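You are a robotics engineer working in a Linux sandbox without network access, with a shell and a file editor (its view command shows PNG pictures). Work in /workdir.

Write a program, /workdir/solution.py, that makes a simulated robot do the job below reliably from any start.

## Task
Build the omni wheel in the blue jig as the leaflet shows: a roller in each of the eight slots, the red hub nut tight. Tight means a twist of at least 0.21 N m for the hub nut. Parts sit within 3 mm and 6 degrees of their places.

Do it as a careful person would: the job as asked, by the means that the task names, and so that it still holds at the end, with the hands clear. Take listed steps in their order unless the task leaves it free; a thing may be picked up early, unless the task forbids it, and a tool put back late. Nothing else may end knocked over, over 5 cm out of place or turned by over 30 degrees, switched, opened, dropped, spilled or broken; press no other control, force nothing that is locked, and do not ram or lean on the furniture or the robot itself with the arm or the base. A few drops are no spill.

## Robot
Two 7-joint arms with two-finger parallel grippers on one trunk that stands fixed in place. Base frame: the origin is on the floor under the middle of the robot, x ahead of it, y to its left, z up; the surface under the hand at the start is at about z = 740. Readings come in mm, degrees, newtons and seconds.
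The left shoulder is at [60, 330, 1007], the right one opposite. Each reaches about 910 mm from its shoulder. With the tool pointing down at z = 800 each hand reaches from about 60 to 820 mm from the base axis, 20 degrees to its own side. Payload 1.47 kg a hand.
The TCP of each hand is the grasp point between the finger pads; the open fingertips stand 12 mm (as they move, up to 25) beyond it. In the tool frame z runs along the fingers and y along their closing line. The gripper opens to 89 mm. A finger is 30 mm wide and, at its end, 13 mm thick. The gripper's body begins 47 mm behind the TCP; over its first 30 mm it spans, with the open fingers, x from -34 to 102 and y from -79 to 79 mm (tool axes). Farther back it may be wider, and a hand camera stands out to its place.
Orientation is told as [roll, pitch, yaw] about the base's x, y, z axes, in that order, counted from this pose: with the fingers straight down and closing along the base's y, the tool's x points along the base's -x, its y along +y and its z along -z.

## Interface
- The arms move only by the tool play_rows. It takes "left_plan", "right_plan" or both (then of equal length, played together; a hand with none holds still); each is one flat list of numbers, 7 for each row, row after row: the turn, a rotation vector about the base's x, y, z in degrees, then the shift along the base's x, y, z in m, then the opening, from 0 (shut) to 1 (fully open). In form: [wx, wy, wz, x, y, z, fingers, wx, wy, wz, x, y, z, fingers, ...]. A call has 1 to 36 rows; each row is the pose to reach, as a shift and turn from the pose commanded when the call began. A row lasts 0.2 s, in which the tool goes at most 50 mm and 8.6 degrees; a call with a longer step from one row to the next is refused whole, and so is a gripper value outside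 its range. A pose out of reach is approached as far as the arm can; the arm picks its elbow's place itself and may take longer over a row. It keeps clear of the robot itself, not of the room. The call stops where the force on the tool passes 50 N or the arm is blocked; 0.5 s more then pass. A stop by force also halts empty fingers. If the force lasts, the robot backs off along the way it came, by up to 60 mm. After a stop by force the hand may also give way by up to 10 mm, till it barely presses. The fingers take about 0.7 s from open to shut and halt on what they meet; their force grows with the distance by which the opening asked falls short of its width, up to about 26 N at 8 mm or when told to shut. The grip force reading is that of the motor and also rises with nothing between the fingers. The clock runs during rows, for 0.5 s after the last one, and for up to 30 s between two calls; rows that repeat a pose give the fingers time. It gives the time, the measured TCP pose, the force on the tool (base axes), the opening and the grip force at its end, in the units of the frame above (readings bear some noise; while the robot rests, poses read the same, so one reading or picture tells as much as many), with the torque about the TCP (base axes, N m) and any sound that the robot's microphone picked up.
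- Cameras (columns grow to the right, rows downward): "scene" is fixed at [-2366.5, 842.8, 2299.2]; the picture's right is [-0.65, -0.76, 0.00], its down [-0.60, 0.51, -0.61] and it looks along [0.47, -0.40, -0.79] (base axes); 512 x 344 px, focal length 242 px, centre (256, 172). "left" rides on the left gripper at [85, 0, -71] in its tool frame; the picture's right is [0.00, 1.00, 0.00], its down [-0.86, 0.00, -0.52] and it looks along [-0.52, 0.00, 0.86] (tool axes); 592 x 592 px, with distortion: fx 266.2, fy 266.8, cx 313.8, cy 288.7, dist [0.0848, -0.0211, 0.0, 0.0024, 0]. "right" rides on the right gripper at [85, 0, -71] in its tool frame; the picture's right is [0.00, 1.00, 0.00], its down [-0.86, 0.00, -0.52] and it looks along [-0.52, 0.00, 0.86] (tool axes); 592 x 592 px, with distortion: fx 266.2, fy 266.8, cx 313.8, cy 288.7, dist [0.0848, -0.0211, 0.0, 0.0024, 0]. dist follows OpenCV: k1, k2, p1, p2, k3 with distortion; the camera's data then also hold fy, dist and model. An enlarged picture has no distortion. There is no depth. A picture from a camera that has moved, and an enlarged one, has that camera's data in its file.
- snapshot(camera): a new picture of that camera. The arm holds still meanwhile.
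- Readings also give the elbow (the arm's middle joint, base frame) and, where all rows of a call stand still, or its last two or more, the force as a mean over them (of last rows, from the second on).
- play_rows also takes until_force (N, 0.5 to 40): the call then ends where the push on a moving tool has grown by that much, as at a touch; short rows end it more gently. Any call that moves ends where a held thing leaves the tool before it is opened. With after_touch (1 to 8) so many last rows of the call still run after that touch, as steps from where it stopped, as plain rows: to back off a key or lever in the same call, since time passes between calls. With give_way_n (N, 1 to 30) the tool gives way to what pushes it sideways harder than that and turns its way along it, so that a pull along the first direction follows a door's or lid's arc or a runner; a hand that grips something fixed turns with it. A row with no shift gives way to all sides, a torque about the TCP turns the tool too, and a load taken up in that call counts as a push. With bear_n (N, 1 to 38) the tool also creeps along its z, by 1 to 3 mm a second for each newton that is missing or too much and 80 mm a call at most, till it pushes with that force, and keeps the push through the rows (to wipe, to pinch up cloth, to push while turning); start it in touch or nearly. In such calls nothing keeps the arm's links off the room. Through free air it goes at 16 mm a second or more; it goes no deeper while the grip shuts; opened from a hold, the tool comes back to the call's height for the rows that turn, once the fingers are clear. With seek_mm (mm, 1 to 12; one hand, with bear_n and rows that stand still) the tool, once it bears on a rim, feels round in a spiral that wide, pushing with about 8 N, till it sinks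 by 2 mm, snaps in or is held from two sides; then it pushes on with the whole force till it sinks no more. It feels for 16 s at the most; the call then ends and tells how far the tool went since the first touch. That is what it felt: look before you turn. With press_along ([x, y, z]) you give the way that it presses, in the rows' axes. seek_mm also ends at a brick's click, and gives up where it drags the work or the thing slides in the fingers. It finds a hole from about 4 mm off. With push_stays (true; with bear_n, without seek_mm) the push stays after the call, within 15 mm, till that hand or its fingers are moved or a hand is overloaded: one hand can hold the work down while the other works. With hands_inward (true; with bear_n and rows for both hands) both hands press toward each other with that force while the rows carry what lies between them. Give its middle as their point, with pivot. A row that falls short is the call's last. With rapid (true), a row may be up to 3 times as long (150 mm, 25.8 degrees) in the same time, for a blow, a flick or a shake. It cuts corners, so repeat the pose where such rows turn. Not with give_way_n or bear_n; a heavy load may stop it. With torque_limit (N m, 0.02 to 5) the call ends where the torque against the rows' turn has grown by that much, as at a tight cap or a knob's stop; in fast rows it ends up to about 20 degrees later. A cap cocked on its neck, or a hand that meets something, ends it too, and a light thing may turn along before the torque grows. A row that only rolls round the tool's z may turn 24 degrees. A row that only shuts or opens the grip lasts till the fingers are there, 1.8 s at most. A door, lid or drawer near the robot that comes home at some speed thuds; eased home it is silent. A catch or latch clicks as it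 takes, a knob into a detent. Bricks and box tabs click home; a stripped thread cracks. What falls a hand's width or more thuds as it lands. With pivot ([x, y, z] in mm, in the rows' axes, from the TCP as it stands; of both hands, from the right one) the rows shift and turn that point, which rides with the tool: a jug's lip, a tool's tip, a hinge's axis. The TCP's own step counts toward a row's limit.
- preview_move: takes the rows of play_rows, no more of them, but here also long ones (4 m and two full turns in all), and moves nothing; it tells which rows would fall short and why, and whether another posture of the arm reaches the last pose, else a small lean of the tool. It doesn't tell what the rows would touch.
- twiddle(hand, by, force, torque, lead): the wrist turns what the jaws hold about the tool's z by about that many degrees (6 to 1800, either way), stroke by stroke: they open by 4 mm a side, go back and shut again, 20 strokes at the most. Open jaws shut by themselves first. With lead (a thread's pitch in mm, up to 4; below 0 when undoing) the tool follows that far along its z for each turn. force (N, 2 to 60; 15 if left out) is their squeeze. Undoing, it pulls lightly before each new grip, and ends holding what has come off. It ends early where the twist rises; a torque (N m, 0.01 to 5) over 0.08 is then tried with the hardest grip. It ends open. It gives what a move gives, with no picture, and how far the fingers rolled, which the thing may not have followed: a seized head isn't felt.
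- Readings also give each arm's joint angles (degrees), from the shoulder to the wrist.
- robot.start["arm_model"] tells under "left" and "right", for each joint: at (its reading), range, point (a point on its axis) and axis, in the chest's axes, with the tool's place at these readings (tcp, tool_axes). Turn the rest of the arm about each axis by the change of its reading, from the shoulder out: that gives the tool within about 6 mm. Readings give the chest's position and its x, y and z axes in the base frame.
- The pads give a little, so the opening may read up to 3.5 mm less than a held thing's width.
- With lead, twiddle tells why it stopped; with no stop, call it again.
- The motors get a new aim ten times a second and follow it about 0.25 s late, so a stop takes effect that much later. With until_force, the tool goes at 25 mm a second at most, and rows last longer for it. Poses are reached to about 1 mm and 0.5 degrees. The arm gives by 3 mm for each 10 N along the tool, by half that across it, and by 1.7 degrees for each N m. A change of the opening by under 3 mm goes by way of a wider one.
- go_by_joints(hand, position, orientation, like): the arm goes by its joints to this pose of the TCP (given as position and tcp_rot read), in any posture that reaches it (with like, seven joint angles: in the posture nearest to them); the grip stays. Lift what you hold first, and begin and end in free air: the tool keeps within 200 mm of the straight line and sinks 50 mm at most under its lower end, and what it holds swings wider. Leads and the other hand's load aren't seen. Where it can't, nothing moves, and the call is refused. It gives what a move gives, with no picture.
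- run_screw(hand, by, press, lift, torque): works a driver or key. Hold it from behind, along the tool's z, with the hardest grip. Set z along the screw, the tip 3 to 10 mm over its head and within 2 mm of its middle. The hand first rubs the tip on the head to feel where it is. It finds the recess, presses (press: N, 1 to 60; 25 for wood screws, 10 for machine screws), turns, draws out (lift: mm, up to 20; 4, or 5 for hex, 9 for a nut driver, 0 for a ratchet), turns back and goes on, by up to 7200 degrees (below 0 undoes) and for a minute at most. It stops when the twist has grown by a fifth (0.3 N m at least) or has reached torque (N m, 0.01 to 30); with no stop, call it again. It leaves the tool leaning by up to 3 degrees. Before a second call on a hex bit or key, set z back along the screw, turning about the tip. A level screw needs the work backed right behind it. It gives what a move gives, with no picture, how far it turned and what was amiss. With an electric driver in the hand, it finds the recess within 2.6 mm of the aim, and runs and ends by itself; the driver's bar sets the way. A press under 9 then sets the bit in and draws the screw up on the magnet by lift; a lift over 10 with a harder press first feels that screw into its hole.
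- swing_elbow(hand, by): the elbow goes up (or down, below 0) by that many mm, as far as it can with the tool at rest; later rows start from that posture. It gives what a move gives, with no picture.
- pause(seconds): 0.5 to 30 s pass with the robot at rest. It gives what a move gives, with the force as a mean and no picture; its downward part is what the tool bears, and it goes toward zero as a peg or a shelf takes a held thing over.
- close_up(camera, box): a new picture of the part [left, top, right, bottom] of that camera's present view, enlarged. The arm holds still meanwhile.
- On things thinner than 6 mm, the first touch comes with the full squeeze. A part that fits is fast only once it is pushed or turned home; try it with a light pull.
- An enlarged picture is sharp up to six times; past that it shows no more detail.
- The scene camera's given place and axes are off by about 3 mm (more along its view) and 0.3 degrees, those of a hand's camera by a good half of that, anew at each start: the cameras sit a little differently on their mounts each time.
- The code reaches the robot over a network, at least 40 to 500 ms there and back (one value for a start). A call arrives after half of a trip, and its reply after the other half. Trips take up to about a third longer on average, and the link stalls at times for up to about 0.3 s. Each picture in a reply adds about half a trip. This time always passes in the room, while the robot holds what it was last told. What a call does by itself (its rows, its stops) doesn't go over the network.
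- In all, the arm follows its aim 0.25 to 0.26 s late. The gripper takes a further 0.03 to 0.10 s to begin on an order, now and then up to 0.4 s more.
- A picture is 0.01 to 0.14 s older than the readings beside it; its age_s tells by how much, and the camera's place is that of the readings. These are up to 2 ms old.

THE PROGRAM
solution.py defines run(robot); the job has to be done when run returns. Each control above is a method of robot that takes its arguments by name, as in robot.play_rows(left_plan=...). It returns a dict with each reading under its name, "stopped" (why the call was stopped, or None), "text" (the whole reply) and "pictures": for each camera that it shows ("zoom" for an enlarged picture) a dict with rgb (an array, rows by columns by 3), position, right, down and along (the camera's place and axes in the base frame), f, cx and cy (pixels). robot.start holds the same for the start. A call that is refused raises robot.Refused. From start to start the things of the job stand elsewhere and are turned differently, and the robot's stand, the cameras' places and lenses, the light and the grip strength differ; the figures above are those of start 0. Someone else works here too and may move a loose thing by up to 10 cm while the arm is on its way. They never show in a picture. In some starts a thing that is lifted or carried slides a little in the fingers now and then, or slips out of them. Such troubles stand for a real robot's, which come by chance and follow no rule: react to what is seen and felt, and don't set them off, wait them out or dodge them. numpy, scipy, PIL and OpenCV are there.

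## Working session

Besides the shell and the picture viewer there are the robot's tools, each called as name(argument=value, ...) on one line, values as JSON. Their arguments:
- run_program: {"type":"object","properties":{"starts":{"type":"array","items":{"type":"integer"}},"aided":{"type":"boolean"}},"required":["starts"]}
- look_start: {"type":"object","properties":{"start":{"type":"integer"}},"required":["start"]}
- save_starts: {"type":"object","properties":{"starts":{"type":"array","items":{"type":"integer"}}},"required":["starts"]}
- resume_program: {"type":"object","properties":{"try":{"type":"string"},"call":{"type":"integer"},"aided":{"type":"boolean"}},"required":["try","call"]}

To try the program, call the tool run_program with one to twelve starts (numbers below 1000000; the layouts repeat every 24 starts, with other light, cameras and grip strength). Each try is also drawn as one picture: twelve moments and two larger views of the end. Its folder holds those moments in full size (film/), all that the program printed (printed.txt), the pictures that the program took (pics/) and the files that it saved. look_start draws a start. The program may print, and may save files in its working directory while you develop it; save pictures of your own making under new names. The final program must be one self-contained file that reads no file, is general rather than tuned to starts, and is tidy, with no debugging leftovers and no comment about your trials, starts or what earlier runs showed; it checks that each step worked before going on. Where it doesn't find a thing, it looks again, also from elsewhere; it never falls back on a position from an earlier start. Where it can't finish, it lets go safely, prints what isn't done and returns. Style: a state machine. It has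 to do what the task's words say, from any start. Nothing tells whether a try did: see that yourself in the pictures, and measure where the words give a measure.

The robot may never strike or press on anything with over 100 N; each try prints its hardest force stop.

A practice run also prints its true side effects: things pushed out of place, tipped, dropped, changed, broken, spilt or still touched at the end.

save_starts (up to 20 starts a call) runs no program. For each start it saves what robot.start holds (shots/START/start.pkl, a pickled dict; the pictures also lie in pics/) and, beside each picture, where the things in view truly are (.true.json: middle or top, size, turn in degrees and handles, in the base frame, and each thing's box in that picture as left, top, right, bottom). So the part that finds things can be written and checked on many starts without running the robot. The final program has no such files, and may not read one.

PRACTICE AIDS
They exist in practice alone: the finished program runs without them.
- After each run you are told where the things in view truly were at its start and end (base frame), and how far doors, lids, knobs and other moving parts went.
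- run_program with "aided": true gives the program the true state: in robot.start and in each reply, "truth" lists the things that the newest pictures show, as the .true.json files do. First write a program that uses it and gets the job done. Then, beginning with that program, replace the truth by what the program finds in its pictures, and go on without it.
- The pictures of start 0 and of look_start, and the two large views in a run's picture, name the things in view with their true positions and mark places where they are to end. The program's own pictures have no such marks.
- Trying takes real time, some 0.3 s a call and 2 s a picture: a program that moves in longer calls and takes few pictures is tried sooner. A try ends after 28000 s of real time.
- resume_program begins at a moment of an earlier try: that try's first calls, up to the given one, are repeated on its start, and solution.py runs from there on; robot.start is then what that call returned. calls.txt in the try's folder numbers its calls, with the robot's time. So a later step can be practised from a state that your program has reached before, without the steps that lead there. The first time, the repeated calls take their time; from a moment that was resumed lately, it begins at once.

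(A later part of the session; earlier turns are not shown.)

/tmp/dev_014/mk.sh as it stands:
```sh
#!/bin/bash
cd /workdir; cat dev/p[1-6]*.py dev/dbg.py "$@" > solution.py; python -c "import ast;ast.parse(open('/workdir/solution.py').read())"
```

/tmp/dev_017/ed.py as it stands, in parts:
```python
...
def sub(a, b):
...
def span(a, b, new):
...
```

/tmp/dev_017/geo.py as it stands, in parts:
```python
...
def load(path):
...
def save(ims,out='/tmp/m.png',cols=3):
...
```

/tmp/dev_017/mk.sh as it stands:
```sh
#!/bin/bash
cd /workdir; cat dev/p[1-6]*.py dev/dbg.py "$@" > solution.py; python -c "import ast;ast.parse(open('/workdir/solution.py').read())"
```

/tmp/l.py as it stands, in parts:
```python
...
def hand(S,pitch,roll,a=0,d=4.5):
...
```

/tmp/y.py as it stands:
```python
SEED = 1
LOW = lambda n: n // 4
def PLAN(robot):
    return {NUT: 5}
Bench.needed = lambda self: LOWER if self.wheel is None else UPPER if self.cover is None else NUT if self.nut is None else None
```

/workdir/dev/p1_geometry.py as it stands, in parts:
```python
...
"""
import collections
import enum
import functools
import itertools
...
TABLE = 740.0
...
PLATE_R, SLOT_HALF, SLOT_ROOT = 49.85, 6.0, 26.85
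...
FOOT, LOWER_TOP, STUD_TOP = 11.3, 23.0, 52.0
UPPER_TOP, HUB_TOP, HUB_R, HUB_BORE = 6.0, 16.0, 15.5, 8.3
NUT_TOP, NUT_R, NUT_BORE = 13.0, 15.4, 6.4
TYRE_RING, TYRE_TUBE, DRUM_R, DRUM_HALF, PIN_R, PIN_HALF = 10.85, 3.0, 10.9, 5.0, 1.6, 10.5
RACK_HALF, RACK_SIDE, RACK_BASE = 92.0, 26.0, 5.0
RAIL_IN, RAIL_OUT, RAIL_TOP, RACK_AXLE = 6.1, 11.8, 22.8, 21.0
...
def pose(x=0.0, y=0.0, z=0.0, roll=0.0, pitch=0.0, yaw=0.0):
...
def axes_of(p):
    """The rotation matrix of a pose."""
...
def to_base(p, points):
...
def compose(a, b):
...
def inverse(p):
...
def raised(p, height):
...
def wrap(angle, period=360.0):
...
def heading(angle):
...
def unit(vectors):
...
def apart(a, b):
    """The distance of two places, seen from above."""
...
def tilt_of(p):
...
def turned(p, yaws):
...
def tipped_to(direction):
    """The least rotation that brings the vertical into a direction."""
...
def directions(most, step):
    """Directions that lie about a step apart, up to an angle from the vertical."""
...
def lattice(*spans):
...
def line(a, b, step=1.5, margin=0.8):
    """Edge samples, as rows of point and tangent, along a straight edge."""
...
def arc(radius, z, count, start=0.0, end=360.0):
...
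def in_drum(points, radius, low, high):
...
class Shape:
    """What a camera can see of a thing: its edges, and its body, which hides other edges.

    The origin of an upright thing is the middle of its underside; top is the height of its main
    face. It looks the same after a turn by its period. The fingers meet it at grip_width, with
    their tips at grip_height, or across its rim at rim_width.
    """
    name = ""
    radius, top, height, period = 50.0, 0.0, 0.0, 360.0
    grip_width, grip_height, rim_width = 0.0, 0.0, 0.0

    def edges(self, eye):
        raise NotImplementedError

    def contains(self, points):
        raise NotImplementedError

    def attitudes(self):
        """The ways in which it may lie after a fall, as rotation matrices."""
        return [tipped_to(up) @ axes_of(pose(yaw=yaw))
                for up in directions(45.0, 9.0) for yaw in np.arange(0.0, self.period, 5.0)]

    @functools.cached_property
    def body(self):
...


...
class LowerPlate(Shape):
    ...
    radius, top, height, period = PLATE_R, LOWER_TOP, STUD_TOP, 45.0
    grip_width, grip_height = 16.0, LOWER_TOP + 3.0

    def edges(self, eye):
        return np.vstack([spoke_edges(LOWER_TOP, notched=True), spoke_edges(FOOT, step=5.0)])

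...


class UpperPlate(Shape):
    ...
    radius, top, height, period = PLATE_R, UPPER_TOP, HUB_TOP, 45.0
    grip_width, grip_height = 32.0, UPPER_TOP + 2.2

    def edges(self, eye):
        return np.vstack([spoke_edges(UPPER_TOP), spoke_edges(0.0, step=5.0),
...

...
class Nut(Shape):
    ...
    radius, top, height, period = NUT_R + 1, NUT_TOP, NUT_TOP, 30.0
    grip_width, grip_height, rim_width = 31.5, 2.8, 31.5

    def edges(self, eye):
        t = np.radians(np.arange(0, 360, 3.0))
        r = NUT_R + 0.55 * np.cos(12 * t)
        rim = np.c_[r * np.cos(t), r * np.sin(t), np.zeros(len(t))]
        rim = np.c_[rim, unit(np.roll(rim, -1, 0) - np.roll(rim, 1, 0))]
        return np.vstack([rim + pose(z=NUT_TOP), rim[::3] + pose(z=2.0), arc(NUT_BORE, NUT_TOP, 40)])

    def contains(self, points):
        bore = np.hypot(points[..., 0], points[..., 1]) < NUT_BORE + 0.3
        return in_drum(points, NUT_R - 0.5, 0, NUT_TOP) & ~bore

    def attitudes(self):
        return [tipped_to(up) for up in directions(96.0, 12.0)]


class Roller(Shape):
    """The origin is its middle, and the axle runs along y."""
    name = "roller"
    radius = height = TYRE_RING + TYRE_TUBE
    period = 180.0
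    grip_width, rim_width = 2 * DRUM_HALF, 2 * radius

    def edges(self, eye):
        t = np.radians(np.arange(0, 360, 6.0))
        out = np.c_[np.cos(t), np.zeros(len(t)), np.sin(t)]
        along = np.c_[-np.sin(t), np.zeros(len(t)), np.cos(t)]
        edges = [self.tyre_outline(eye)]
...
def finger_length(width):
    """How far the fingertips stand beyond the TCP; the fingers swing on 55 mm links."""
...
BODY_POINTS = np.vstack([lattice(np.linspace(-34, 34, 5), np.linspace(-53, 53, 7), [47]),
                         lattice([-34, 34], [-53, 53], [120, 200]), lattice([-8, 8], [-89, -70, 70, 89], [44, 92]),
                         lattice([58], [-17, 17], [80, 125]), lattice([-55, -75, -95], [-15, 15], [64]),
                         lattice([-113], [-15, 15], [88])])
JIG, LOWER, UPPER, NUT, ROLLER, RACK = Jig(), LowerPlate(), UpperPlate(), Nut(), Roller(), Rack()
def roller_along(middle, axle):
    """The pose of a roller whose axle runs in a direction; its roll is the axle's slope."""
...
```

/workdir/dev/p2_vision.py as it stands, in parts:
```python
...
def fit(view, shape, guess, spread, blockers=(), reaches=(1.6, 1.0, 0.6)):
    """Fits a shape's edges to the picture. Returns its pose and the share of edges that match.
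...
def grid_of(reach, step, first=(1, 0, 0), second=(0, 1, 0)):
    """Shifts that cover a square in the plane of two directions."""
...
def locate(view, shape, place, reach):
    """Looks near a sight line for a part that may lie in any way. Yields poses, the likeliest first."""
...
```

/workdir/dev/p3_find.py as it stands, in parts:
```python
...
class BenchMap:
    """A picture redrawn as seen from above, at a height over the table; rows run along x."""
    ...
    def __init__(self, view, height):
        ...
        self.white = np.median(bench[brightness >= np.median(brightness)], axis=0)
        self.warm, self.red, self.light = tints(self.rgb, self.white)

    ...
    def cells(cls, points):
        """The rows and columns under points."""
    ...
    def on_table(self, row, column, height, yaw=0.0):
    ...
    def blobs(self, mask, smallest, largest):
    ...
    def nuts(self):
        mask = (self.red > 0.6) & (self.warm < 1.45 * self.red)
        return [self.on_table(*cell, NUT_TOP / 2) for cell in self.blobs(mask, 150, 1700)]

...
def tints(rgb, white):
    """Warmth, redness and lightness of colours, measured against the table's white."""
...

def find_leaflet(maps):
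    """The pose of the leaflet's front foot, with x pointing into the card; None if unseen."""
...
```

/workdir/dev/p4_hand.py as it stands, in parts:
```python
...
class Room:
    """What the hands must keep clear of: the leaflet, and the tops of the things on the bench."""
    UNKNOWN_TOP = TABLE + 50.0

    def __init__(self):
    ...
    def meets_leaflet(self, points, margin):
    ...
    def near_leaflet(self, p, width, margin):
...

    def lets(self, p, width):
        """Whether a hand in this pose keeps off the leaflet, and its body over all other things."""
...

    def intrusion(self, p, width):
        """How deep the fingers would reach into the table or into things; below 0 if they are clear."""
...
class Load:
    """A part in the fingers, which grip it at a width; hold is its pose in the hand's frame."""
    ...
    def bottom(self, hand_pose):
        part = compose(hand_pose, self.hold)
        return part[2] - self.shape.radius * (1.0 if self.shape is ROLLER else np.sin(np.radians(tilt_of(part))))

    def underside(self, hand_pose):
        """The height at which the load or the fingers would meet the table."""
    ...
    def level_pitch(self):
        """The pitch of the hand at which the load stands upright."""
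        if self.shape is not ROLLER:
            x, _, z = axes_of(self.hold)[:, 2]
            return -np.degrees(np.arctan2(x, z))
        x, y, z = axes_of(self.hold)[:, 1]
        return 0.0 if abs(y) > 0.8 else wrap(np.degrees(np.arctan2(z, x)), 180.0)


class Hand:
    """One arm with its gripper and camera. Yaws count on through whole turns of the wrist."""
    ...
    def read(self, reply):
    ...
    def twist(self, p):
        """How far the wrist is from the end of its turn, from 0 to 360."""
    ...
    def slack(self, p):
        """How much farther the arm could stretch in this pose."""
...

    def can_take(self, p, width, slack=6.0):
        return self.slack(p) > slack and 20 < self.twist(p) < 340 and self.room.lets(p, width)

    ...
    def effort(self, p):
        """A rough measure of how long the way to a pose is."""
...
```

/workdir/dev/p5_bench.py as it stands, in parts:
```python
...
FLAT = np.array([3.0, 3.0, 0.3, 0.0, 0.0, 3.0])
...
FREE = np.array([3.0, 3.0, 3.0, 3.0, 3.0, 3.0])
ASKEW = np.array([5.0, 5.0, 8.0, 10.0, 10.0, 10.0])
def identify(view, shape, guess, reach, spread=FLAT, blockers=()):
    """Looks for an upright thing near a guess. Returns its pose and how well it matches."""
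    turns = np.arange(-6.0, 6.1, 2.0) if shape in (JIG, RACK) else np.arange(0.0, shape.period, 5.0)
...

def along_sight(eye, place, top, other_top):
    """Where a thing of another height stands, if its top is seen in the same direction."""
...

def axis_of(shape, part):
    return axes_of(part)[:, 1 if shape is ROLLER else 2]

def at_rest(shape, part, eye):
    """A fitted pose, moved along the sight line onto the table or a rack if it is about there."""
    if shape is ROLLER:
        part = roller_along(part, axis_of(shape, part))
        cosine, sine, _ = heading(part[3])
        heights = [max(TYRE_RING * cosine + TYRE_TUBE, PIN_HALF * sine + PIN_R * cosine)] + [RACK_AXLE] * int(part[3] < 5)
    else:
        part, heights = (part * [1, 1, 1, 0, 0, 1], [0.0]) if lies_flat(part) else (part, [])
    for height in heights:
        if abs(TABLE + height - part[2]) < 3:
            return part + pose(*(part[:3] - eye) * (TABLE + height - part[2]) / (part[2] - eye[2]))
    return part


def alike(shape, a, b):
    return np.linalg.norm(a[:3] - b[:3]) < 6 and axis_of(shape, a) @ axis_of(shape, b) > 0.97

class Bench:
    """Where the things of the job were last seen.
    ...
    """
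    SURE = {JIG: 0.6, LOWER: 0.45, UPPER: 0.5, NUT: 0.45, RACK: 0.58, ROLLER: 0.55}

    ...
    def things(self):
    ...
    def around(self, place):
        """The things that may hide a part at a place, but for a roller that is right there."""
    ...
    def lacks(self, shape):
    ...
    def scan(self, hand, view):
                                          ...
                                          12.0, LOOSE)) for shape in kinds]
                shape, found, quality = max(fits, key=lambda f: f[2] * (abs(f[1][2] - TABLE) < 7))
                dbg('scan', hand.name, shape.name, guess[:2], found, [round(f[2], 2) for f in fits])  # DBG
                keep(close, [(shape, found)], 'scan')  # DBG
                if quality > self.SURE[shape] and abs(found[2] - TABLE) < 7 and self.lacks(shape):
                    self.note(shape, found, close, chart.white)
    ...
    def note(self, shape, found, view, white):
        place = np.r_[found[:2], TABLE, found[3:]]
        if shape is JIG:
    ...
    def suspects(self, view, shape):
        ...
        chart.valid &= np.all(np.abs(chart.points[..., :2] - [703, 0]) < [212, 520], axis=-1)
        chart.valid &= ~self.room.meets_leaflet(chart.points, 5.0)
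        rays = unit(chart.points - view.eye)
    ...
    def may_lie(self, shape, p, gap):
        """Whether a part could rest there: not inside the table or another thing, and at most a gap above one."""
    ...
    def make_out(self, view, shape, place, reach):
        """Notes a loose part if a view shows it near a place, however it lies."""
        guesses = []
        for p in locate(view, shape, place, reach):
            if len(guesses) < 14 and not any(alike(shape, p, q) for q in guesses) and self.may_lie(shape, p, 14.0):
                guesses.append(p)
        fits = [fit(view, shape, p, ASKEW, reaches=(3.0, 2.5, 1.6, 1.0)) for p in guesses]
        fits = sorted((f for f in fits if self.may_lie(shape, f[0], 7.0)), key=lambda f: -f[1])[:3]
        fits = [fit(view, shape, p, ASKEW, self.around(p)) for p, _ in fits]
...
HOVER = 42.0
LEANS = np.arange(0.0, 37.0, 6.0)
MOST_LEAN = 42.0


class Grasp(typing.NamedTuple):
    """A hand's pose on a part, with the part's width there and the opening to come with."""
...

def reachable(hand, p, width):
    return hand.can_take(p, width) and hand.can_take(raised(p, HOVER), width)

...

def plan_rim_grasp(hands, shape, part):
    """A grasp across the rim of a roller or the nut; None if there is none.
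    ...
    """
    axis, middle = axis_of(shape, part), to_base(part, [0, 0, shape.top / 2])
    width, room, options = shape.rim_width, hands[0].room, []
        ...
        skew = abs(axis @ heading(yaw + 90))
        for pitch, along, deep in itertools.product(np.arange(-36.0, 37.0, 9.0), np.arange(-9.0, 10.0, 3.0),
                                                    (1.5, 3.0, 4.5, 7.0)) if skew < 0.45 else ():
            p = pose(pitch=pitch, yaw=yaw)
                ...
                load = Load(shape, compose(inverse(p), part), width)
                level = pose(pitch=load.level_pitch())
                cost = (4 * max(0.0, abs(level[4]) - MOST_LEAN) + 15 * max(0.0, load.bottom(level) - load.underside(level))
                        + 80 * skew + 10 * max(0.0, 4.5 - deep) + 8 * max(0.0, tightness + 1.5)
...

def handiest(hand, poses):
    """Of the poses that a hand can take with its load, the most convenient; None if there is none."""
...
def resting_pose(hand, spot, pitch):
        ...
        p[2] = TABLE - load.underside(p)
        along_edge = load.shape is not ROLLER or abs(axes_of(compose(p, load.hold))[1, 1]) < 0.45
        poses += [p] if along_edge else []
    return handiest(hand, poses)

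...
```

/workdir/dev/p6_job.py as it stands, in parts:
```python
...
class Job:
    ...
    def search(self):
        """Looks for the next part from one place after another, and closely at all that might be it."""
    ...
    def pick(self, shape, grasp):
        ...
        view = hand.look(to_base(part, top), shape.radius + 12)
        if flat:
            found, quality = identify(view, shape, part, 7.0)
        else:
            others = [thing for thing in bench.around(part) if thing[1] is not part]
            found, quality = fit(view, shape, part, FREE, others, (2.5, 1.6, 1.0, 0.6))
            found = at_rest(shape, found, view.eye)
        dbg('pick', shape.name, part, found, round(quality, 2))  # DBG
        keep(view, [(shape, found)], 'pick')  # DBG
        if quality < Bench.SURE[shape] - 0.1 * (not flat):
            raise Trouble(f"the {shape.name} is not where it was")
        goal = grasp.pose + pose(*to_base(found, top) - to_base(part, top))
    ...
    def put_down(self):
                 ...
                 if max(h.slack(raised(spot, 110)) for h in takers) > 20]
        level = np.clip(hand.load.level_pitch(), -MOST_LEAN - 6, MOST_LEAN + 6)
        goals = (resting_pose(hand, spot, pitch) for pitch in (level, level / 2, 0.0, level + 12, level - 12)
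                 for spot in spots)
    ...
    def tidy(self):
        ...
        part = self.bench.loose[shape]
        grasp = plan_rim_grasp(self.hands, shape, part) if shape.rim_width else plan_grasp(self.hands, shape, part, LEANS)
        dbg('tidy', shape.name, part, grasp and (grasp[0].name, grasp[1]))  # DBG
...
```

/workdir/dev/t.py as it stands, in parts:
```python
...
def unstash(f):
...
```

View /tmp/m.png

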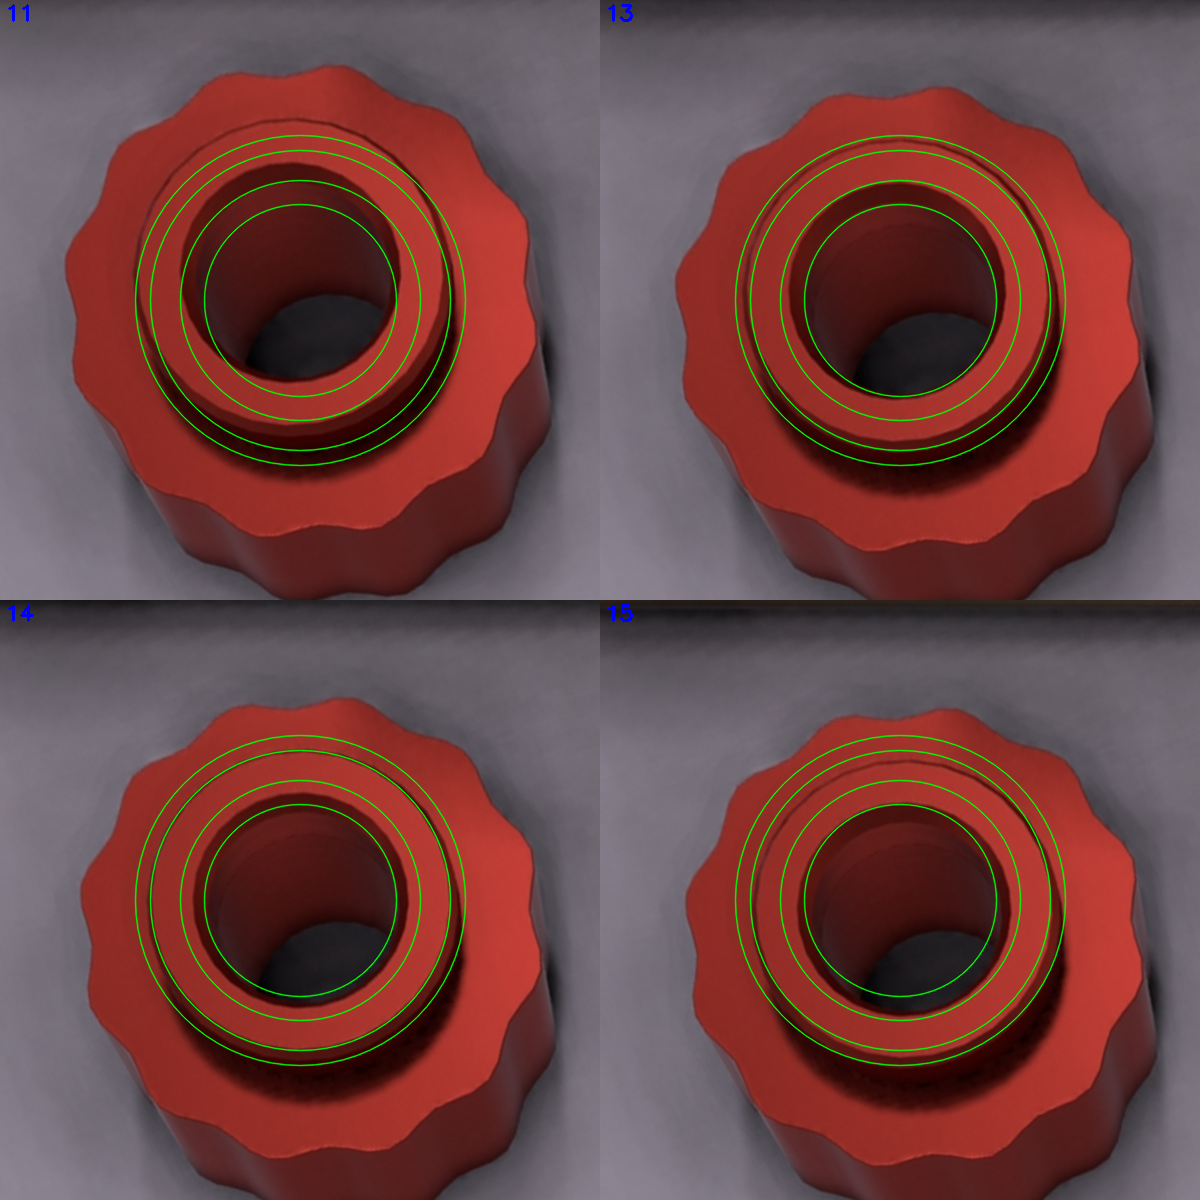

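```bash
cd /workdir; cat > /tmp/e.py <<'E'
import sys; sys.path.insert(0,'dev')
from ed import *
sub("NUT_TOP, NUT_R, NUT_BORE = 13.0, 15.4, 6.4\n","NUT_TOP, NUT_R, NUT_BORE, COLLAR_TOP, COLLAR_R, COLLAR_BORE = 13.0, 15.4, 6.4, 3.0, 10.0, 7.15\n")
span('''    The origin of an upright thing is''','''    def edges(self, eye):
        raise''','''    The origin of an upright thing is the middle of its underside; top is the height of its main
    face. It looks the same after a turn by its period. The fingers meet it at grip_width, with
    their tips at grip_height, or across its rim at rim_width. It may rest on any of its rims,
    which are given by their radius and their place along its axis.
    """
    name = ""
    radius, top, height, period = 50.0, 0.0, 0.0, 360.0
    grip_width, grip_height, rim_width = 0.0, 0.0, 0.0
    rims = ()

''')
sub('''    def attitudes(self):
        """The ways in which it may lie''','''    def axis(self, p):
        return axes_of(p)[:, 2]

    def bottom(self, p):
        """The height of its lowest point."""
        x, y, z = self.axis(p)
        return p[2] + min(along * z - radius * np.hypot(x, y) for radius, along in self.rims)

    def attitudes(self):
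        """The ways in which it may lie''')
sub("    grip_width, grip_height = 16.0, LOWER_TOP + 3.0\n","    grip_width, grip_height = 16.0, LOWER_TOP + 3.0\n    rims = ((PLATE_R, FOOT), (16.0, 0.0))\n")
sub("    grip_width, grip_height = 32.0, UPPER_TOP + 2.2\n","    grip_width, grip_height = 32.0, UPPER_TOP + 2.2\n    rims = ((PLATE_R, 0.0),)\n")
span('''    grip_width, grip_height, rim_width = 31.5''','''class Roller(Shape)''','''    grip_width, grip_height, rim_width = 31.5, 2.8, 31.5
    rims = ((COLLAR_R, 0.0), (NUT_R + 0.4, COLLAR_TOP), (NUT_R + 0.4, NUT_TOP))

    def edges(self, eye):
        t = np.radians(np.arange(0, 360, 3.0))
        r = NUT_R + 0.55 * np.cos(12 * t)
        rim = np.c_[r * np.cos(t), r * np.sin(t), np.zeros(len(t))]
        rim = np.c_[rim, unit(np.roll(rim, -1, 0) - np.roll(rim, 1, 0))]
        x, y = (NUT_R + 0.3) * unit(eye[:2])
        sides = [line([-sign * y, sign * x, COLLAR_TOP], [-sign * y, sign * x, NUT_TOP]) for sign in (1, -1)]
        if eye[2] > NUT_TOP / 2:
            return np.vstack([rim + pose(z=NUT_TOP), rim[::2] + pose(z=COLLAR_TOP), arc(NUT_BORE, NUT_TOP, 40), *sides])
        return np.vstack([rim + pose(z=COLLAR_TOP), rim[::2] + pose(z=NUT_TOP), arc(COLLAR_BORE, 0.0, 40),
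                          arc(COLLAR_R, 0.0, 40), *sides])

    def contains(self, points):
        bore = np.hypot(points[..., 0], points[..., 1]) < COLLAR_BORE + 0.3
        return (in_drum(points, NUT_R - 0.5, COLLAR_TOP, NUT_TOP) | in_drum(points, COLLAR_R, 0, NUT_TOP)) & ~bore

    def attitudes(self):
        return [tipped_to(up) @ axes_of(pose(roll=roll, yaw=yaw))
                for up in directions(90.0, 15.0) for roll in (0.0, 180.0) for yaw in (0.0, 15.0)]


''')
sub("    grip_width, rim_width = 2 * DRUM_HALF, 2 * radius\n","""    grip_width, rim_width = 2 * DRUM_HALF, 2 * radius
    rims = ((radius, 0.0), (13.0, 2.1), (13.0, -2.1), (PIN_R, PIN_HALF), (PIN_R, -PIN_HALF))

    def axis(self, p):
        return axes_of(p)[:, 1]
""")
span("def axis_of(shape, part):","def alike(",'''def at_rest(shape, part, eye):
    """A fitted pose, moved along the sight line onto the table or a rack if it is about there."""
    if shape is ROLLER:
        part = roller_along(part, shape.axis(part))
    elif abs(shape.axis(part)[2]) > 0.998:
        part = pose(*part[:3], roll=180.0 * (tilt_of(part) > 90), yaw=part[5])
    gaps = [shape.bottom(part) - TABLE] + [part[2] - TABLE - RACK_AXLE] * int(shape is ROLLER and part[3] < 5)
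    gap = min(gaps, key=abs)
    return part + pose(*(part[:3] - eye) * gap / (eye[2] - part[2])) if abs(gap) < 3 else part


''')
sub("axis_of(shape, a) @ axis_of(shape, b) > 0.97","shape.axis(a) @ shape.axis(b) > 0.97")
sub("axis, middle = axis_of(shape, part), to_base","axis, middle = shape.axis(part), to_base")
span('''        part = compose(hand_pose, self.hold)
        return part[2] - self.shape.radius''','''    def underside''','''        return self.shape.bottom(compose(hand_pose, self.hold))

''')
span('''        if self.shape is not ROLLER:
            x, _, z = axes_of(self.hold)[:, 2]''','''        return 0.0 if abs(y)''','''        x, y, z = self.shape.axis(self.hold)
        if self.shape is not ROLLER:
            return -np.degrees(np.arctan2(x, z))
''')
span('''    """Looks for an upright thing near a guess''','''def along_sight''','''    """Looks near a guess for a thing that lies level. Returns its pose and how well it matches."""
    turns = np.arange(-6.0, 6.1, 2.0) if shape in (JIG, RACK) else np.arange(0.0, shape.period, 5.0)
    ways = [guess, guess + pose(z=NUT_TOP, roll=180.0)] if shape is NUT else [guess]
    roughs = [search(view, shape, turned(way, turns), grid_of(reach, 1.5), blockers, blur=0.9) for way in ways]
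    return max((fit(view, shape, p, spread, blockers, (2.5, 1.6, 1.0, 0.6)) for p in roughs), key=lambda f: f[1])


''')
sub("MOST_LEAN = 42.0\n","PITCHES = np.arange(-36.0, 55.0, 9.0)\n")
sub("itertools.product(np.arange(-36.0, 37.0, 9.0), np.arange(-9.0, 10.0, 3.0),\n                                                    (1.5, 3.0, 4.5, 7.0)) if skew < 0.45 else ():","lattice(PITCHES, np.arange(-9.0, 10.0, 3.0), (1.5, 3.0, 4.5, 7.0)) if skew < 0.45 else ():")
sub('''                level = pose(pitch=load.level_pitch())
                cost = (4 * max(0.0, abs(level[4]) - MOST_LEAN) + 15''','''                level = pose(pitch=np.clip(load.level_pitch(), *PITCHES[[0, -1]]))
                cost = (4 * abs(load.level_pitch() - level[4]) + 15''')
sub("np.clip(hand.load.level_pitch(), -MOST_LEAN - 6, MOST_LEAN + 6)","np.clip(hand.load.level_pitch(), *PITCHES[[0, -1]])")
sub("(level, level / 2, 0.0, level + 12, level - 12)","(level, 0.85 * level, level / 2, 0.0, level + 12, level - 12)")
sub('''        along_edge = load.shape is not ROLLER or abs(axes_of(compose(p, load.hold))[1, 1]) < 0.45
        poses += [p] if along_edge else []
''','''        rolls_along_edge = abs(load.shape.axis(compose(p, load.hold))[1]) < 0.45
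        poses += [p] if rolls_along_edge else []
''')
E
python /tmp/e.py; grep -n "axis_of\|MOST_LEAN" dev/p*.py; python - <<'E'
import pickle,glob
s=pickle.load(open(sorted(glob.glob('/workdir/shots/*/start.pkl'))[0],'rb'))
print(s['arm_model']['left']['range'], s['arm_model']['right']['range'])
E
grep -h "^scan.* hub nut" runs/01[789]*/log.txt | awk '{print $NF}' | tr -d '[]' | sed 's/np.float64(//; s/)//' | sort -n | awk '{a[int($1*20)/20]++} END {for (k in a) print k, a[k]}' | sort -n | tr '\n' ';'
```

```text
[[-175.0, 175.0], [-116.0, 118.0], [-175.0, 175.0], [-3.0, 181.0], [-175.0, 175.0], [-95.0, 178.0], [-175.0, 175.0]] [[-175.0, 175.0], [-116.0, 118.0], [-175.0, 175.0], [-3.0, 181.0], [-175.0, 175.0], [-95.0, 178.0], [-175.0, 175.0]]
0.1 1;0.15 13;0.2 13;0.25 29;0.3 16;0.35 1;0.6 10;0.65 1;0.7 2;0.75 1;0.8 23;0.85 36;0.9 5;
```

```bash
cd /workdir; cat > /tmp/e.py <<'E'
import sys; sys.path.insert(0,'dev')
from ed import *
span("        sides = [line([-sign * y","    def contains(self, points):\n        bore",'''        sides = [line([-sign * y, sign * x, COLLAR_TOP], [-sign * y, sign * x, NUT_TOP]) for sign in (1, -1)]
        if eye[2] > NUT_TOP / 2:
            faces = [rim + pose(z=NUT_TOP), rim[::2] + pose(z=COLLAR_TOP), arc(NUT_BORE, NUT_TOP, 40)]
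        else:
            faces = [rim + pose(z=COLLAR_TOP), rim[::2] + pose(z=NUT_TOP), arc(COLLAR_BORE, 0.0, 40)]
        return np.vstack([*faces, *sides, arc(COLLAR_R, 0.0, 50)])

''')
sub("import collections\n","import collections\nimport copy\n")
sub('''        mask = (self.red > 0.6) & (self.warm < 1.45 * self.red)
        return [self.on_table(*cell, NUT_TOP / 2) for cell in self.blobs(mask, 150, 1700)]''','''        return [self.on_table(*cell, NUT_TOP / 2) for cell in self.blobs(is_red(self.rgb, self.white), 150, 1700)]''')
sub("self.warm, self.red, self.light = tints(","self.warm, _, self.light = tints(")
sub('''def find_leaflet(maps):''','''def is_red(rgb, white):
    warm, red, _ = tints(rgb, white)
    return (red > 0.6) & (warm < 1.45 * red)


def red_only(view):
    """The same view with all that is not red painted out."""
    view = copy.copy(view)
    smooth = cv2.GaussianBlur(view.rgb, (0, 0), 1.0) + 2
    view.rgb = np.where(is_red(smooth, np.ones(3))[..., None], view.rgb, np.float32(160))
    return view


def find_leaflet(maps):''')
sub('''        guesses = []
        for p in locate(view, shape, place, reach):''','''        guesses, plain = [], red_only(view) if shape is NUT else view
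        for p in locate(plain, shape, place, reach):''')
sub("fits = [fit(view, shape, p, ASKEW, reaches=(3.0, 2.5, 1.6, 1.0)) for p in guesses]","fits = [fit(plain, shape, p, ASKEW, reaches=(3.0, 2.5, 1.6, 1.0)) for p in guesses]")
sub('''                shape, found, quality = max(fits, key=lambda f: f[2] * (abs(f[1][2] - TABLE) < 7))
''','''                fits = [f for f in fits if abs(f[0].bottom(f[1]) - TABLE) < 7]
                shape, found, quality = max(fits, key=lambda f: f[2], default=(kinds[0], guess, 0.0))
''')
sub("if quality > self.SURE[shape] and abs(found[2] - TABLE) < 7 and self.lacks(shape):","if quality > self.SURE[shape] and self.lacks(shape):")
sub("place = np.r_[found[:2], TABLE, found[3:]]","place = raised(found, TABLE - shape.bottom(found))")
sub("    rims = ()\n","    rims = ((0.0, 0.0),)\n")
span('''        if flat:
            found, quality = identify(view, shape, part, 7.0)''','''        dbg('pick', ''','''        others = [thing for thing in bench.around(part) if thing[1] is not part]
        if flat:
            found, quality = identify(view, shape, part, 7.0, FLAT, others)
        else:
            found, quality = fit(view, shape, part, FREE, others, (2.5, 1.6, 1.0, 0.6))
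            found = at_rest(shape, found, view.eye)
''')
sub("if quality < Bench.SURE[shape] - 0.1 * (not flat):","if quality < Bench.SURE[shape] - 0.1 * (not flat) or abs(tilt_of(found) - tilt_of(part)) > 90:")
sub("UPPER: 0.5, NUT: 0.45,","UPPER: 0.5, NUT: 0.6,")
E
python /tmp/e.py; cat > /tmp/a.py <<'E'
exec(open('/workdir/dev/t.py').read())
import glob,time
fs=[f for s in (1,4,10) for f in sorted(glob.glob(f'/workdir/runs/019_start{s}/s0*.pkl'))[:8]]
for f in fs[int(sys.argv[1])::2]:
    v,sh,place,reach,b,truth=unstash(f)
    R=[]
    dbg=lambda *a: R.append(a[3])
    t0=time.time(); b.make_out(v,sh,place,reach)
    near=[(t['centre'],t['tilt']) for t in truth if 'nut' in t['name'] and apart(t['centre'],place)<reach+15]
    p=b.loose.get(sh)
    print(f[23:],'%.0fs'%(time.time()-t0),p is not None and (to_base(p,[0,0,6.5]),round(tilt_of(p))),[round(q,2) for p,q in R[0]],near,flush=True)
E
(OMP_NUM_THREADS=1 python /tmp/a.py 0 > /tmp/o0 & OMP_NUM_THREADS=1 python /tmp/a.py 1 > /tmp/o1; wait); cat /tmp/o0 /tmp/o1 | sort; grep "^scan.* hub nut" runs/019_start1/log.txt | tail -4; grep "^make_out" runs/019_start1/log.txt | cut -c1-36 | tr '\n' ' '
```

```text
1/s0102.pkl 20s False [0.17, 0.23, 0.35] []
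1/s0122.pkl 20s (array([ 658.76, -121.12,  802.87]), 88) [0.7, 0.75, 0.16] []
1/s0148.pkl 23s False [0.11, 0.04, 0.02] []
1/s0176.pkl 21s False [0.13, 0.04, 0.01] []
1/s0196.pkl 21s False [0.07, 0.36, 0.08] []
1/s0220.pkl 23s False [] []
1/s0246.pkl 22s False [0.01, 0.06, 0.0] []
1/s0272.pkl 22s False [0.05, 0.13, 0.13] []
10/s0128.pkl 22s (array([ 673.39, -131.67,  808.54]), 131) [0.93, 0.93, 0.93] [([673.0, -132.0, 808.0], 132)]
10/s0152.pkl 22s (array([ 673.61, -131.53,  808.64]), 131) [0.91, 0.91, 0.91] [([673.0, -132.0, 808.0], 132)]
10/s0173.pkl 22s (array([ 673.63, -131.45,  808.75]), 131) [0.91, 0.91, 0.91] [([673.0, -132.0, 808.0], 132)]
10/s0235.pkl 21s (array([ 673.61, -131.62,  808.89]), 131) [0.9, 0.9, 0.9] [([673.0, -132.0, 808.0], 132)]
10/s0257.pkl 19s (array([ 673.47, -131.5 ,  808.8 ]), 131) [0.9, 0.9, 0.9] [([673.0, -132.0, 808.0], 132)]
4/s0109.pkl 23s (array([680.74,  18.44, 808.12]), 129) [0.87, 0.87, 0.87] [([680.0, 19.0, 808.0], 129)]
4/s0133.pkl 22s (array([680.69,  18.34, 808.38]), 129) [0.92, 0.92, 0.92] [([680.0, 19.0, 808.0], 129)]
4/s0153.pkl 26s (array([680.76,  18.15, 808.22]), 129) [0.89, 0.89, 0.89] [([680.0, 19.0, 808.0], 129)]
4/s0176.pkl 27s (array([680.61,  18.31, 807.84]), 129) [0.91, 0.91, 0.91] [([680.0, 19.0, 808.0], 129)]
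4/s0195.pkl 25s False [0.0, 0.0, 0.0] []
4/s0220.pkl 24s (array([680.72,  18.32, 808.24]), 129) [0.91, 0.92, 0.92] [([680.0, 19.0, 808.0], 129)]
4/s0241.pkl 26s (array([680.6 ,  18.09, 808.16]), 129) [0.92, 0.93, 0.92] [([680.0, 19.0, 808.0], 129)]
4/s0260.pkl 29s (array([680.62,  18.21, 808.4 ]), 129) [0.9, 0.91, 0.9] [([680.0, 19.0, 808.0], 129)]
scan left hub nut [771.39  29.62] [760.64  33.75 741.52  -0.    -0.    -3.83] [0.28]
scan right hub nut [772.91  37.7 ] [760.39  30.43 740.24   0.    -0.    -1.41] [0.15]
scan left hub nut [771.85  30.94] [761.39  35.05 741.18   0.    -0.    -2.56] [0.22]
scan right hub nut [773.42  37.22] [760.5   29.63 740.66   0.    -0.     3.34] [0.13]
make_out hub nut [679.32 -93.77] [(a make_out hub nut [ 638.4  -146.19] [ make_out hub nut [ 628.41 -111.6 ] [ make_out hub nut [637.98 -77.02] [(a make_out hub nut [ 598.96 -130.56] [ make_out hub nut [ 628.43 -107.97] [ make_out hub nut [630.65 -74.05] [(a make_out hub nut [630.37 -84.02] [(a make_out hub nut [630.31 -72.04] [(a make_out hub nut [633.87 -78.57] [(a make_out hub nut [630.47 -68.85] [(a make_out hub nut [ 592.55 -122.18] [ make_out hub nut [ 679.9  -100.03] [ make_out hub nut [ 638.18 -151.5 ] [ make_out hub nut [ 630.91 -119.94] [ 
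```

```bash
cd /workdir; grep ^leaflet runs/019_start1/log.txt | head -2; cat > /tmp/b.py <<'E'
exec(open('/workdir/dev/t.py').read())
import glob
v,sh,place,reach,b,truth=unstash('/workdir/runs/019_start1/s0122.pkl')
a=cv2.imread(sorted(glob.glob('/workdir/runs/019_start1/k*_scan.jpg'))[-1])[...,::-1]
from PIL import Image
Image.fromarray(np.hstack([cv2.resize(x.astype(np.uint8),(450,450)) for x in (v.rgb,red_only(v).rgb,a)])).save('/tmp/m.png')
E
python /tmp/b.py
```

```text
leaflet [774.84 -96.   740.     0.     0.     0.5 ]
leaflet [ 782. -118.  740.    0.    0.    0.]
```

View /tmp/m.png

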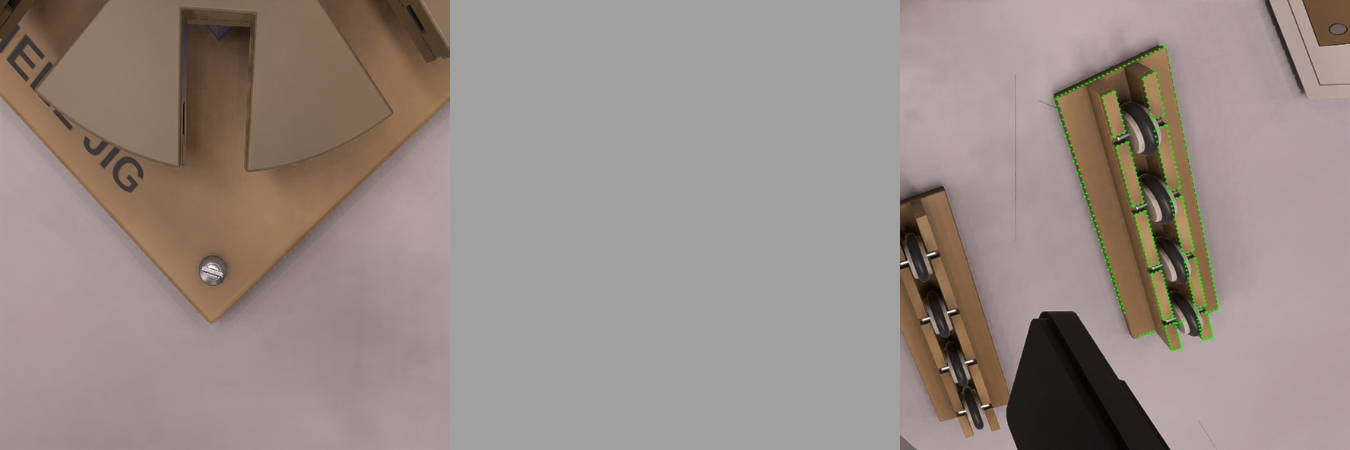

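```bash
cd /workdir; cat > /tmp/e.py <<'E'
import sys; sys.path.insert(0,'dev')
from ed import *
sub("(f for f in fits if self.may_lie(shape, f[0], 7.0))","(f for f in fits if f[1] > 0.25 and self.may_lie(shape, f[0], 7.0))")
sub("~self.room.meets_leaflet(chart.points, 5.0)","~self.room.meets_leaflet(chart.points, -8.0)")
sub("    grip_width, grip_height, rim_width = 0.0, 0.0, 0.0\n","    grip_width, grip_height, rim_width, face_width = 0.0, 0.0, 0.0, 0.0\n")
sub("grip_width, grip_height, rim_width = 31.5, 2.8, 31.5","grip_width, grip_height, rim_width, face_width = 31.5, 2.8, 31.5, NUT_TOP")
sub("grip_width, rim_width = 2 * DRUM_HALF, 2 * radius","grip_width, rim_width, face_width = 2 * DRUM_HALF, 2 * radius, 2 * DRUM_HALF")
sub('''    their tips at grip_height, or across its rim at rim_width. It may rest on any of its rims,
    which are given by their radius and their place along its axis.''','''    their tips at grip_height; after a fall, at rim_width or face_width. It may rest on any of its
    rims, which are given by their radius and their place along its axis.''')
span('''        if self.shape is not ROLLER:
            return -np.degrees(np.arctan2(x, z))''','''class Hand:''','''        return 0.0 if abs(y) > 0.8 else wrap(np.degrees(np.arctan2(z, x)), 180.0) if self.shape is ROLLER else 0
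''')
span('''        return 0.0 if abs(y) > 0.8 else wrap''','''class Hand:''','''        if abs(y) > 0.8:
            return 0.0
        return wrap(np.degrees(np.arctan2(z, x)), 180.0) if self.shape is ROLLER else -np.degrees(np.arctan2(x, z))


''')
span("    def lets(self, p, width):","    def intrusion",'''    def lets(self, p, width, margin):
        """Whether a hand in this pose keeps a margin from the leaflet, and its body over all other things."""
        body = to_base(p, BODY_POINTS)
        over_things = np.all(body[:, 2] > self.padded_tops[BenchMap.cells(body)] + 4)
        return over_things and not self.near_leaflet(p, width, margin)

''')
sub('''    def can_take(self, p, width, slack=6.0):
        return self.slack(p) > slack and 20 < self.twist(p) < 340 and self.room.lets(p, width)''','''    def can_take(self, p, width, slack=6.0, margin=Room.MARGIN):
        return self.slack(p) > slack and 20 < self.twist(p) < 340 and self.room.lets(p, width, margin)''')
sub("    UNKNOWN_TOP = TABLE + 50.0\n","    UNKNOWN_TOP, MARGIN = TABLE + 50.0, 12.0\n")
sub('''def reachable(hand, p, width):
    return hand.can_take(p, width) and hand.can_take(raised(p, HOVER), width)''','''def reachable(hand, p, width, margin=Room.MARGIN):
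    return all(hand.can_take(raised(p, height), width, margin=margin) for height in (0.0, HOVER))''')
span("def plan_rim_grasp(","def handiest(",'''def small_part_grips(shape, part):
    """Yields the ways to grip a roller or the nut: the hand's pose, the width and how awkward it is."""
    axis, middle = shape.axis(part), to_base(part, [0, 0, shape.top / 2])
    for yaw in np.degrees(np.arctan2(axis[1], axis[0])) + np.arange(0.0, 360.0, 15.0):
        skew = abs(axis @ heading(yaw + 90))
        if 0.45 < skew < 0.98:
            continue
        width, depths = (shape.rim_width, (1.5, 3.0, 4.5, 7.0)) if skew < 0.5 else (shape.face_width, (-5.5, -4.0))
        for pitch, along, depth in lattice(PITCHES, np.arange(-9.0, 10.0, 3.0), depths):
            p = pose(pitch=pitch, yaw=yaw)
            p[:3] = middle - to_base(p, [along, 0, depth - finger_length(width)])
            yield p, width, 80 * skew + 10 * max(0.0, 4.5 - depth) + (abs(pitch) + abs(along)) / 4


def plan_small_grasp(hands, shape, part):
    """A grasp of a roller or the nut, however it lies; None if there is none.

    The best is one across the rim from which the hand, by leaning, can set the part down upright.
    """
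    room, options = hands[0].room, []
    for p, width, cost in small_part_grips(shape, part):
        tightness = max(room.intrusion(p, width + 3), room.intrusion(p, width + 10))
        if tightness < -0.6:
            load = Load(shape, compose(inverse(p), part), width)
            level = pose(pitch=np.clip(load.level_pitch(), *PITCHES[[0, -1]]))
            cost += (4 * abs(load.level_pitch() - level[4]) + 15 * max(0.0, load.bottom(level) - load.underside(level))
                     + abs(level[4]) / 4 + 8 * max(0.0, tightness + 1.5)
                     + 200 * room.near_leaflet(p, width + 10, Room.MARGIN))
            options += [(cost + hand.effort(p) / 4 + abs(hand.twist(p) - 180) / 30, Grasp(hand, p, width, width + 10))
                        for hand in hands]
    options.sort(key=lambda option: option[0])
    return next((grasp for _, grasp in options if reachable(grasp.hand, grasp.pose, grasp.opening, 0.0)), None)


''')
sub("plan_rim_grasp(self.hands, shape, part) if","plan_small_grasp(self.hands, shape, part) if")
E
python /tmp/e.py; sed -i 's/^SEED = 1/SEED = 1/; s/{NUT: 5}/{NUT: 3}/' /tmp/y.py; dev/mk.sh /tmp/x.py /tmp/y.py
```

```text
(no output)
```

run_program(starts=[1,4,9,10], aided=true)

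```text
start 1: the program ran to its end; ended at 789 s after 231 calls; force stops 0; side effects: none; picture: runs/020_start1/film.png
truly, at the start (base frame, mm): lower spoke plate middle [592.0, 6.0, 766.0], turned -51.0 degrees; upper spoke plate middle [632.0, 226.0, 748.0], turned 103.0 degrees; wheel roller middle [586.0, -275.0, 761.0], turned -17.0 degrees; wheel roller middle [573.0, -317.0, 761.0], turned -17.0 degrees; wheel roller middle [560.0, -359.0, 761.0], turned -17.0 degrees; wheel roller middle [547.0, -401.0, 761.0], turned -17.0 degrees; wheel roller middle [709.0, -280.0, 761.0], turned -11.0 degrees; wheel roller middle [700.0, -323.0, 761.0], turned -11.0 degrees; wheel roller middle [692.0, -366.0, 761.0], turned -11.0 degrees; wheel roller middle [683.0, -409.0, 761.0], turned -11.0 degrees; hub nut middle [740.0, 43.0, 746.0], turned 1.0 degrees; roller rack middle [566.0, -338.0, 751.0], turned -107.0 degrees; roller rack middle [696.0, -345.0, 751.0], turned -101.0 degrees
truly, at the end (base frame, mm): lower spoke plate middle [680.0, -100.0, 789.0], turned 178.0 degrees; upper spoke plate middle [680.0, -100.0, 794.0], turned 88.0 degrees; wheel roller middle [586.0, -275.0, 761.0], turned -17.0 degrees; wheel roller middle [573.0, -317.0, 761.0], turned -17.0 degrees; wheel roller middle [560.0, -359.0, 761.0], turned -17.0 degrees; wheel roller middle [547.0, -401.0, 761.0], turned -17.0 degrees; wheel roller middle [709.0, -280.0, 761.0], turned -11.0 degrees; wheel roller middle [700.0, -323.0, 761.0], turned -11.0 degrees; wheel roller middle [692.0, -366.0, 761.0], turned -11.0 degrees; wheel roller middle [683.0, -409.0, 761.0], turned -11.0 degrees; hub nut middle [680.0, -100.0, 808.0], turned 65.0 degrees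; roller rack middle [566.0, -338.0, 751.0], turned -107.0 degrees
TAKE_LOWER: the lower plate is not where it was
START_NUT: dropped
START_NUT: dropped
START_NUT: dropped
Not done: 8 of the rollers

start 4: the program ran to its end; ended at 913 s after 261 calls; force stops 0; side effects: none; picture: runs/020_start4/film.png
truly, at the start (base frame, mm): lower spoke plate middle [552.0, -59.0, 766.0], turned 93.0 degrees; upper spoke plate middle [617.0, 130.0, 748.0], turned 41.0 degrees; wheel roller middle [651.0, -170.0, 761.0], turned 0.0 degrees; wheel roller middle [651.0, -214.0, 761.0], turned 0.0 degrees; wheel roller middle [650.0, -258.0, 761.0], turned 0.0 degrees; wheel roller middle [650.0, -302.0, 761.0], turned 0.0 degrees; wheel roller middle [744.0, -98.0, 761.0], turned -4.0 degrees; wheel roller middle [741.0, -142.0, 761.0], turned -4.0 degrees; wheel roller middle [738.0, -186.0, 761.0], turned -4.0 degrees; wheel roller middle [735.0, -230.0, 761.0], turned -4.0 degrees; roller rack middle [650.0, -237.0, 751.0], turned -90.0 degrees
truly, at the end (base frame, mm): lower spoke plate middle [680.0, 0.0, 789.0], turned -2.0 degrees; upper spoke plate middle [680.0, 0.0, 794.0], turned 43.0 degrees; wheel roller middle [651.0, -170.0, 761.0], turned 0.0 degrees; wheel roller middle [651.0, -214.0, 761.0], turned 0.0 degrees; wheel roller middle [744.0, -98.0, 761.0], turned -4.0 degrees; wheel roller middle [741.0, -142.0, 761.0], turned -4.0 degrees; wheel roller middle [738.0, -186.0, 761.0], turned -4.0 degrees; wheel roller middle [735.0, -230.0, 761.0], turned -4.0 degrees; hub nut middle [680.0, 0.0, 808.0], turned -116.0 degrees; ball dish middle [770.0, 920.0, 749.0], turned -90.0 degrees
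START_NUT: dropped
START_NUT: dropped
TIDY: the left arm did not get through: stopped in row 10 (left hand): the held thing left the tool; the commanded pose is now the measured one
TIDY: the hub nut is not where it was
START_NUT: dropped
Not done: 8 of the rollers

start 9: the program ran to its end; ended at 1084 s after 332 calls; force stops 0; side effects: none; picture: runs/020_start9/film.png
truly, at the start (base frame, mm): lower spoke plate middle [764.0, 253.0, 766.0], turned 4.0 degrees; upper spoke plate middle [560.0, 98.0, 748.0], turned -49.0 degrees; wheel roller middle [583.0, -134.0, 761.0], turned 16.0 degrees; wheel roller middle [595.0, -176.0, 761.0], turned 16.0 degrees; wheel roller middle [607.0, -219.0, 761.0], turned 16.0 degrees; wheel roller middle [619.0, -261.0, 761.0], turned 16.0 degrees; wheel roller middle [797.0, -86.0, 761.0], turned -30.0 degrees; wheel roller middle [775.0, -124.0, 761.0], turned -30.0 degrees; wheel roller middle [753.0, -162.0, 761.0], turned -30.0 degrees; wheel roller middle [731.0, -201.0, 761.0], turned -30.0 degrees; hub nut middle [706.0, 151.0, 746.0], turned -154.0 degrees; roller rack middle [601.0, -198.0, 751.0], turned -74.0 degrees; orange ball middle [693.0, 402.0, 765.0], turned 179.0 degrees; ball dish middle [693.0, 402.0, 749.0], turned -86.0 degrees
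truly, at the end (base frame, mm): lower spoke plate middle [680.0, 50.0, 789.0], turned -2.0 degrees; upper spoke plate middle [680.0, 50.0, 794.0], turned -47.0 degrees; wheel roller middle [583.0, -134.0, 761.0], turned 16.0 degrees; wheel roller middle [595.0, -176.0, 761.0], turned 16.0 degrees; wheel roller middle [607.0, -219.0, 761.0], turned 16.0 degrees; wheel roller middle [797.0, -86.0, 761.0], turned -30.0 degrees; wheel roller middle [775.0, -124.0, 761.0], turned -30.0 degrees; wheel roller middle [753.0, -162.0, 761.0], turned -30.0 degrees; wheel roller middle [731.0, -201.0, 761.0], turned -30.0 degrees; hub nut middle [680.0, 50.0, 808.0], turned 174.0 degrees; orange ball middle [693.0, 402.0, 765.0], turned 179.0 degrees; ball dish middle [693.0, 402.0, 749.0], turned -86.0 degrees
TAKE_LOWER: the lower plate is not where it was
START_NUT: dropped
START_NUT: dropped
TIDY: the hub nut cannot be made out in the fingers
TIDY: the hub nut is not where it was
TIDY: the hub nut is not where it was
START_NUT: dropped
Not done: 8 of the rollers

start 10: the program ran to its end; ended at 446 s after 157 calls; force stops 0; side effects: ow nut on the floor; picture: runs/020_start10/film.png
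truly, at the start (base frame, mm): lower spoke plate middle [562.0, -58.0, 766.0], turned 156.0 degrees; upper spoke plate middle [716.0, -6.0, 748.0], turned 72.0 degrees; wheel roller middle [638.0, -289.0, 761.0], turned -26.0 degrees; wheel roller middle [620.0, -329.0, 761.0], turned -26.0 degrees; wheel roller middle [601.0, -369.0, 761.0], turned -26.0 degrees; wheel roller middle [582.0, -408.0, 761.0], turned -26.0 degrees; wheel roller middle [797.0, -339.0, 761.0], turned -28.0 degrees; wheel roller middle [776.0, -378.0, 761.0], turned -28.0 degrees; wheel roller middle [755.0, -416.0, 761.0], turned -28.0 degrees; wheel roller middle [734.0, -455.0, 761.0], turned -28.0 degrees; hub nut middle [738.0, 123.0, 746.0], turned -120.0 degrees; roller rack middle [610.0, -349.0, 751.0], turned -116.0 degrees
truly, at the end (base frame, mm): lower spoke plate middle [680.0, -151.0, 789.0], turned 180.0 degrees; upper spoke plate middle [680.0, -151.0, 794.0], turned 90.0 degrees; ball dish middle [770.0, 770.0, 749.0], turned -90.0 degrees; roller rack middle [610.0, -349.0, 751.0], turned -116.0 degrees
TIDY: the hub nut is not where it was
START_NUT: dropped
SEARCH: the hub nut is not found
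Not done: 8 of the rollers, the hub nut, tightening the nut
```

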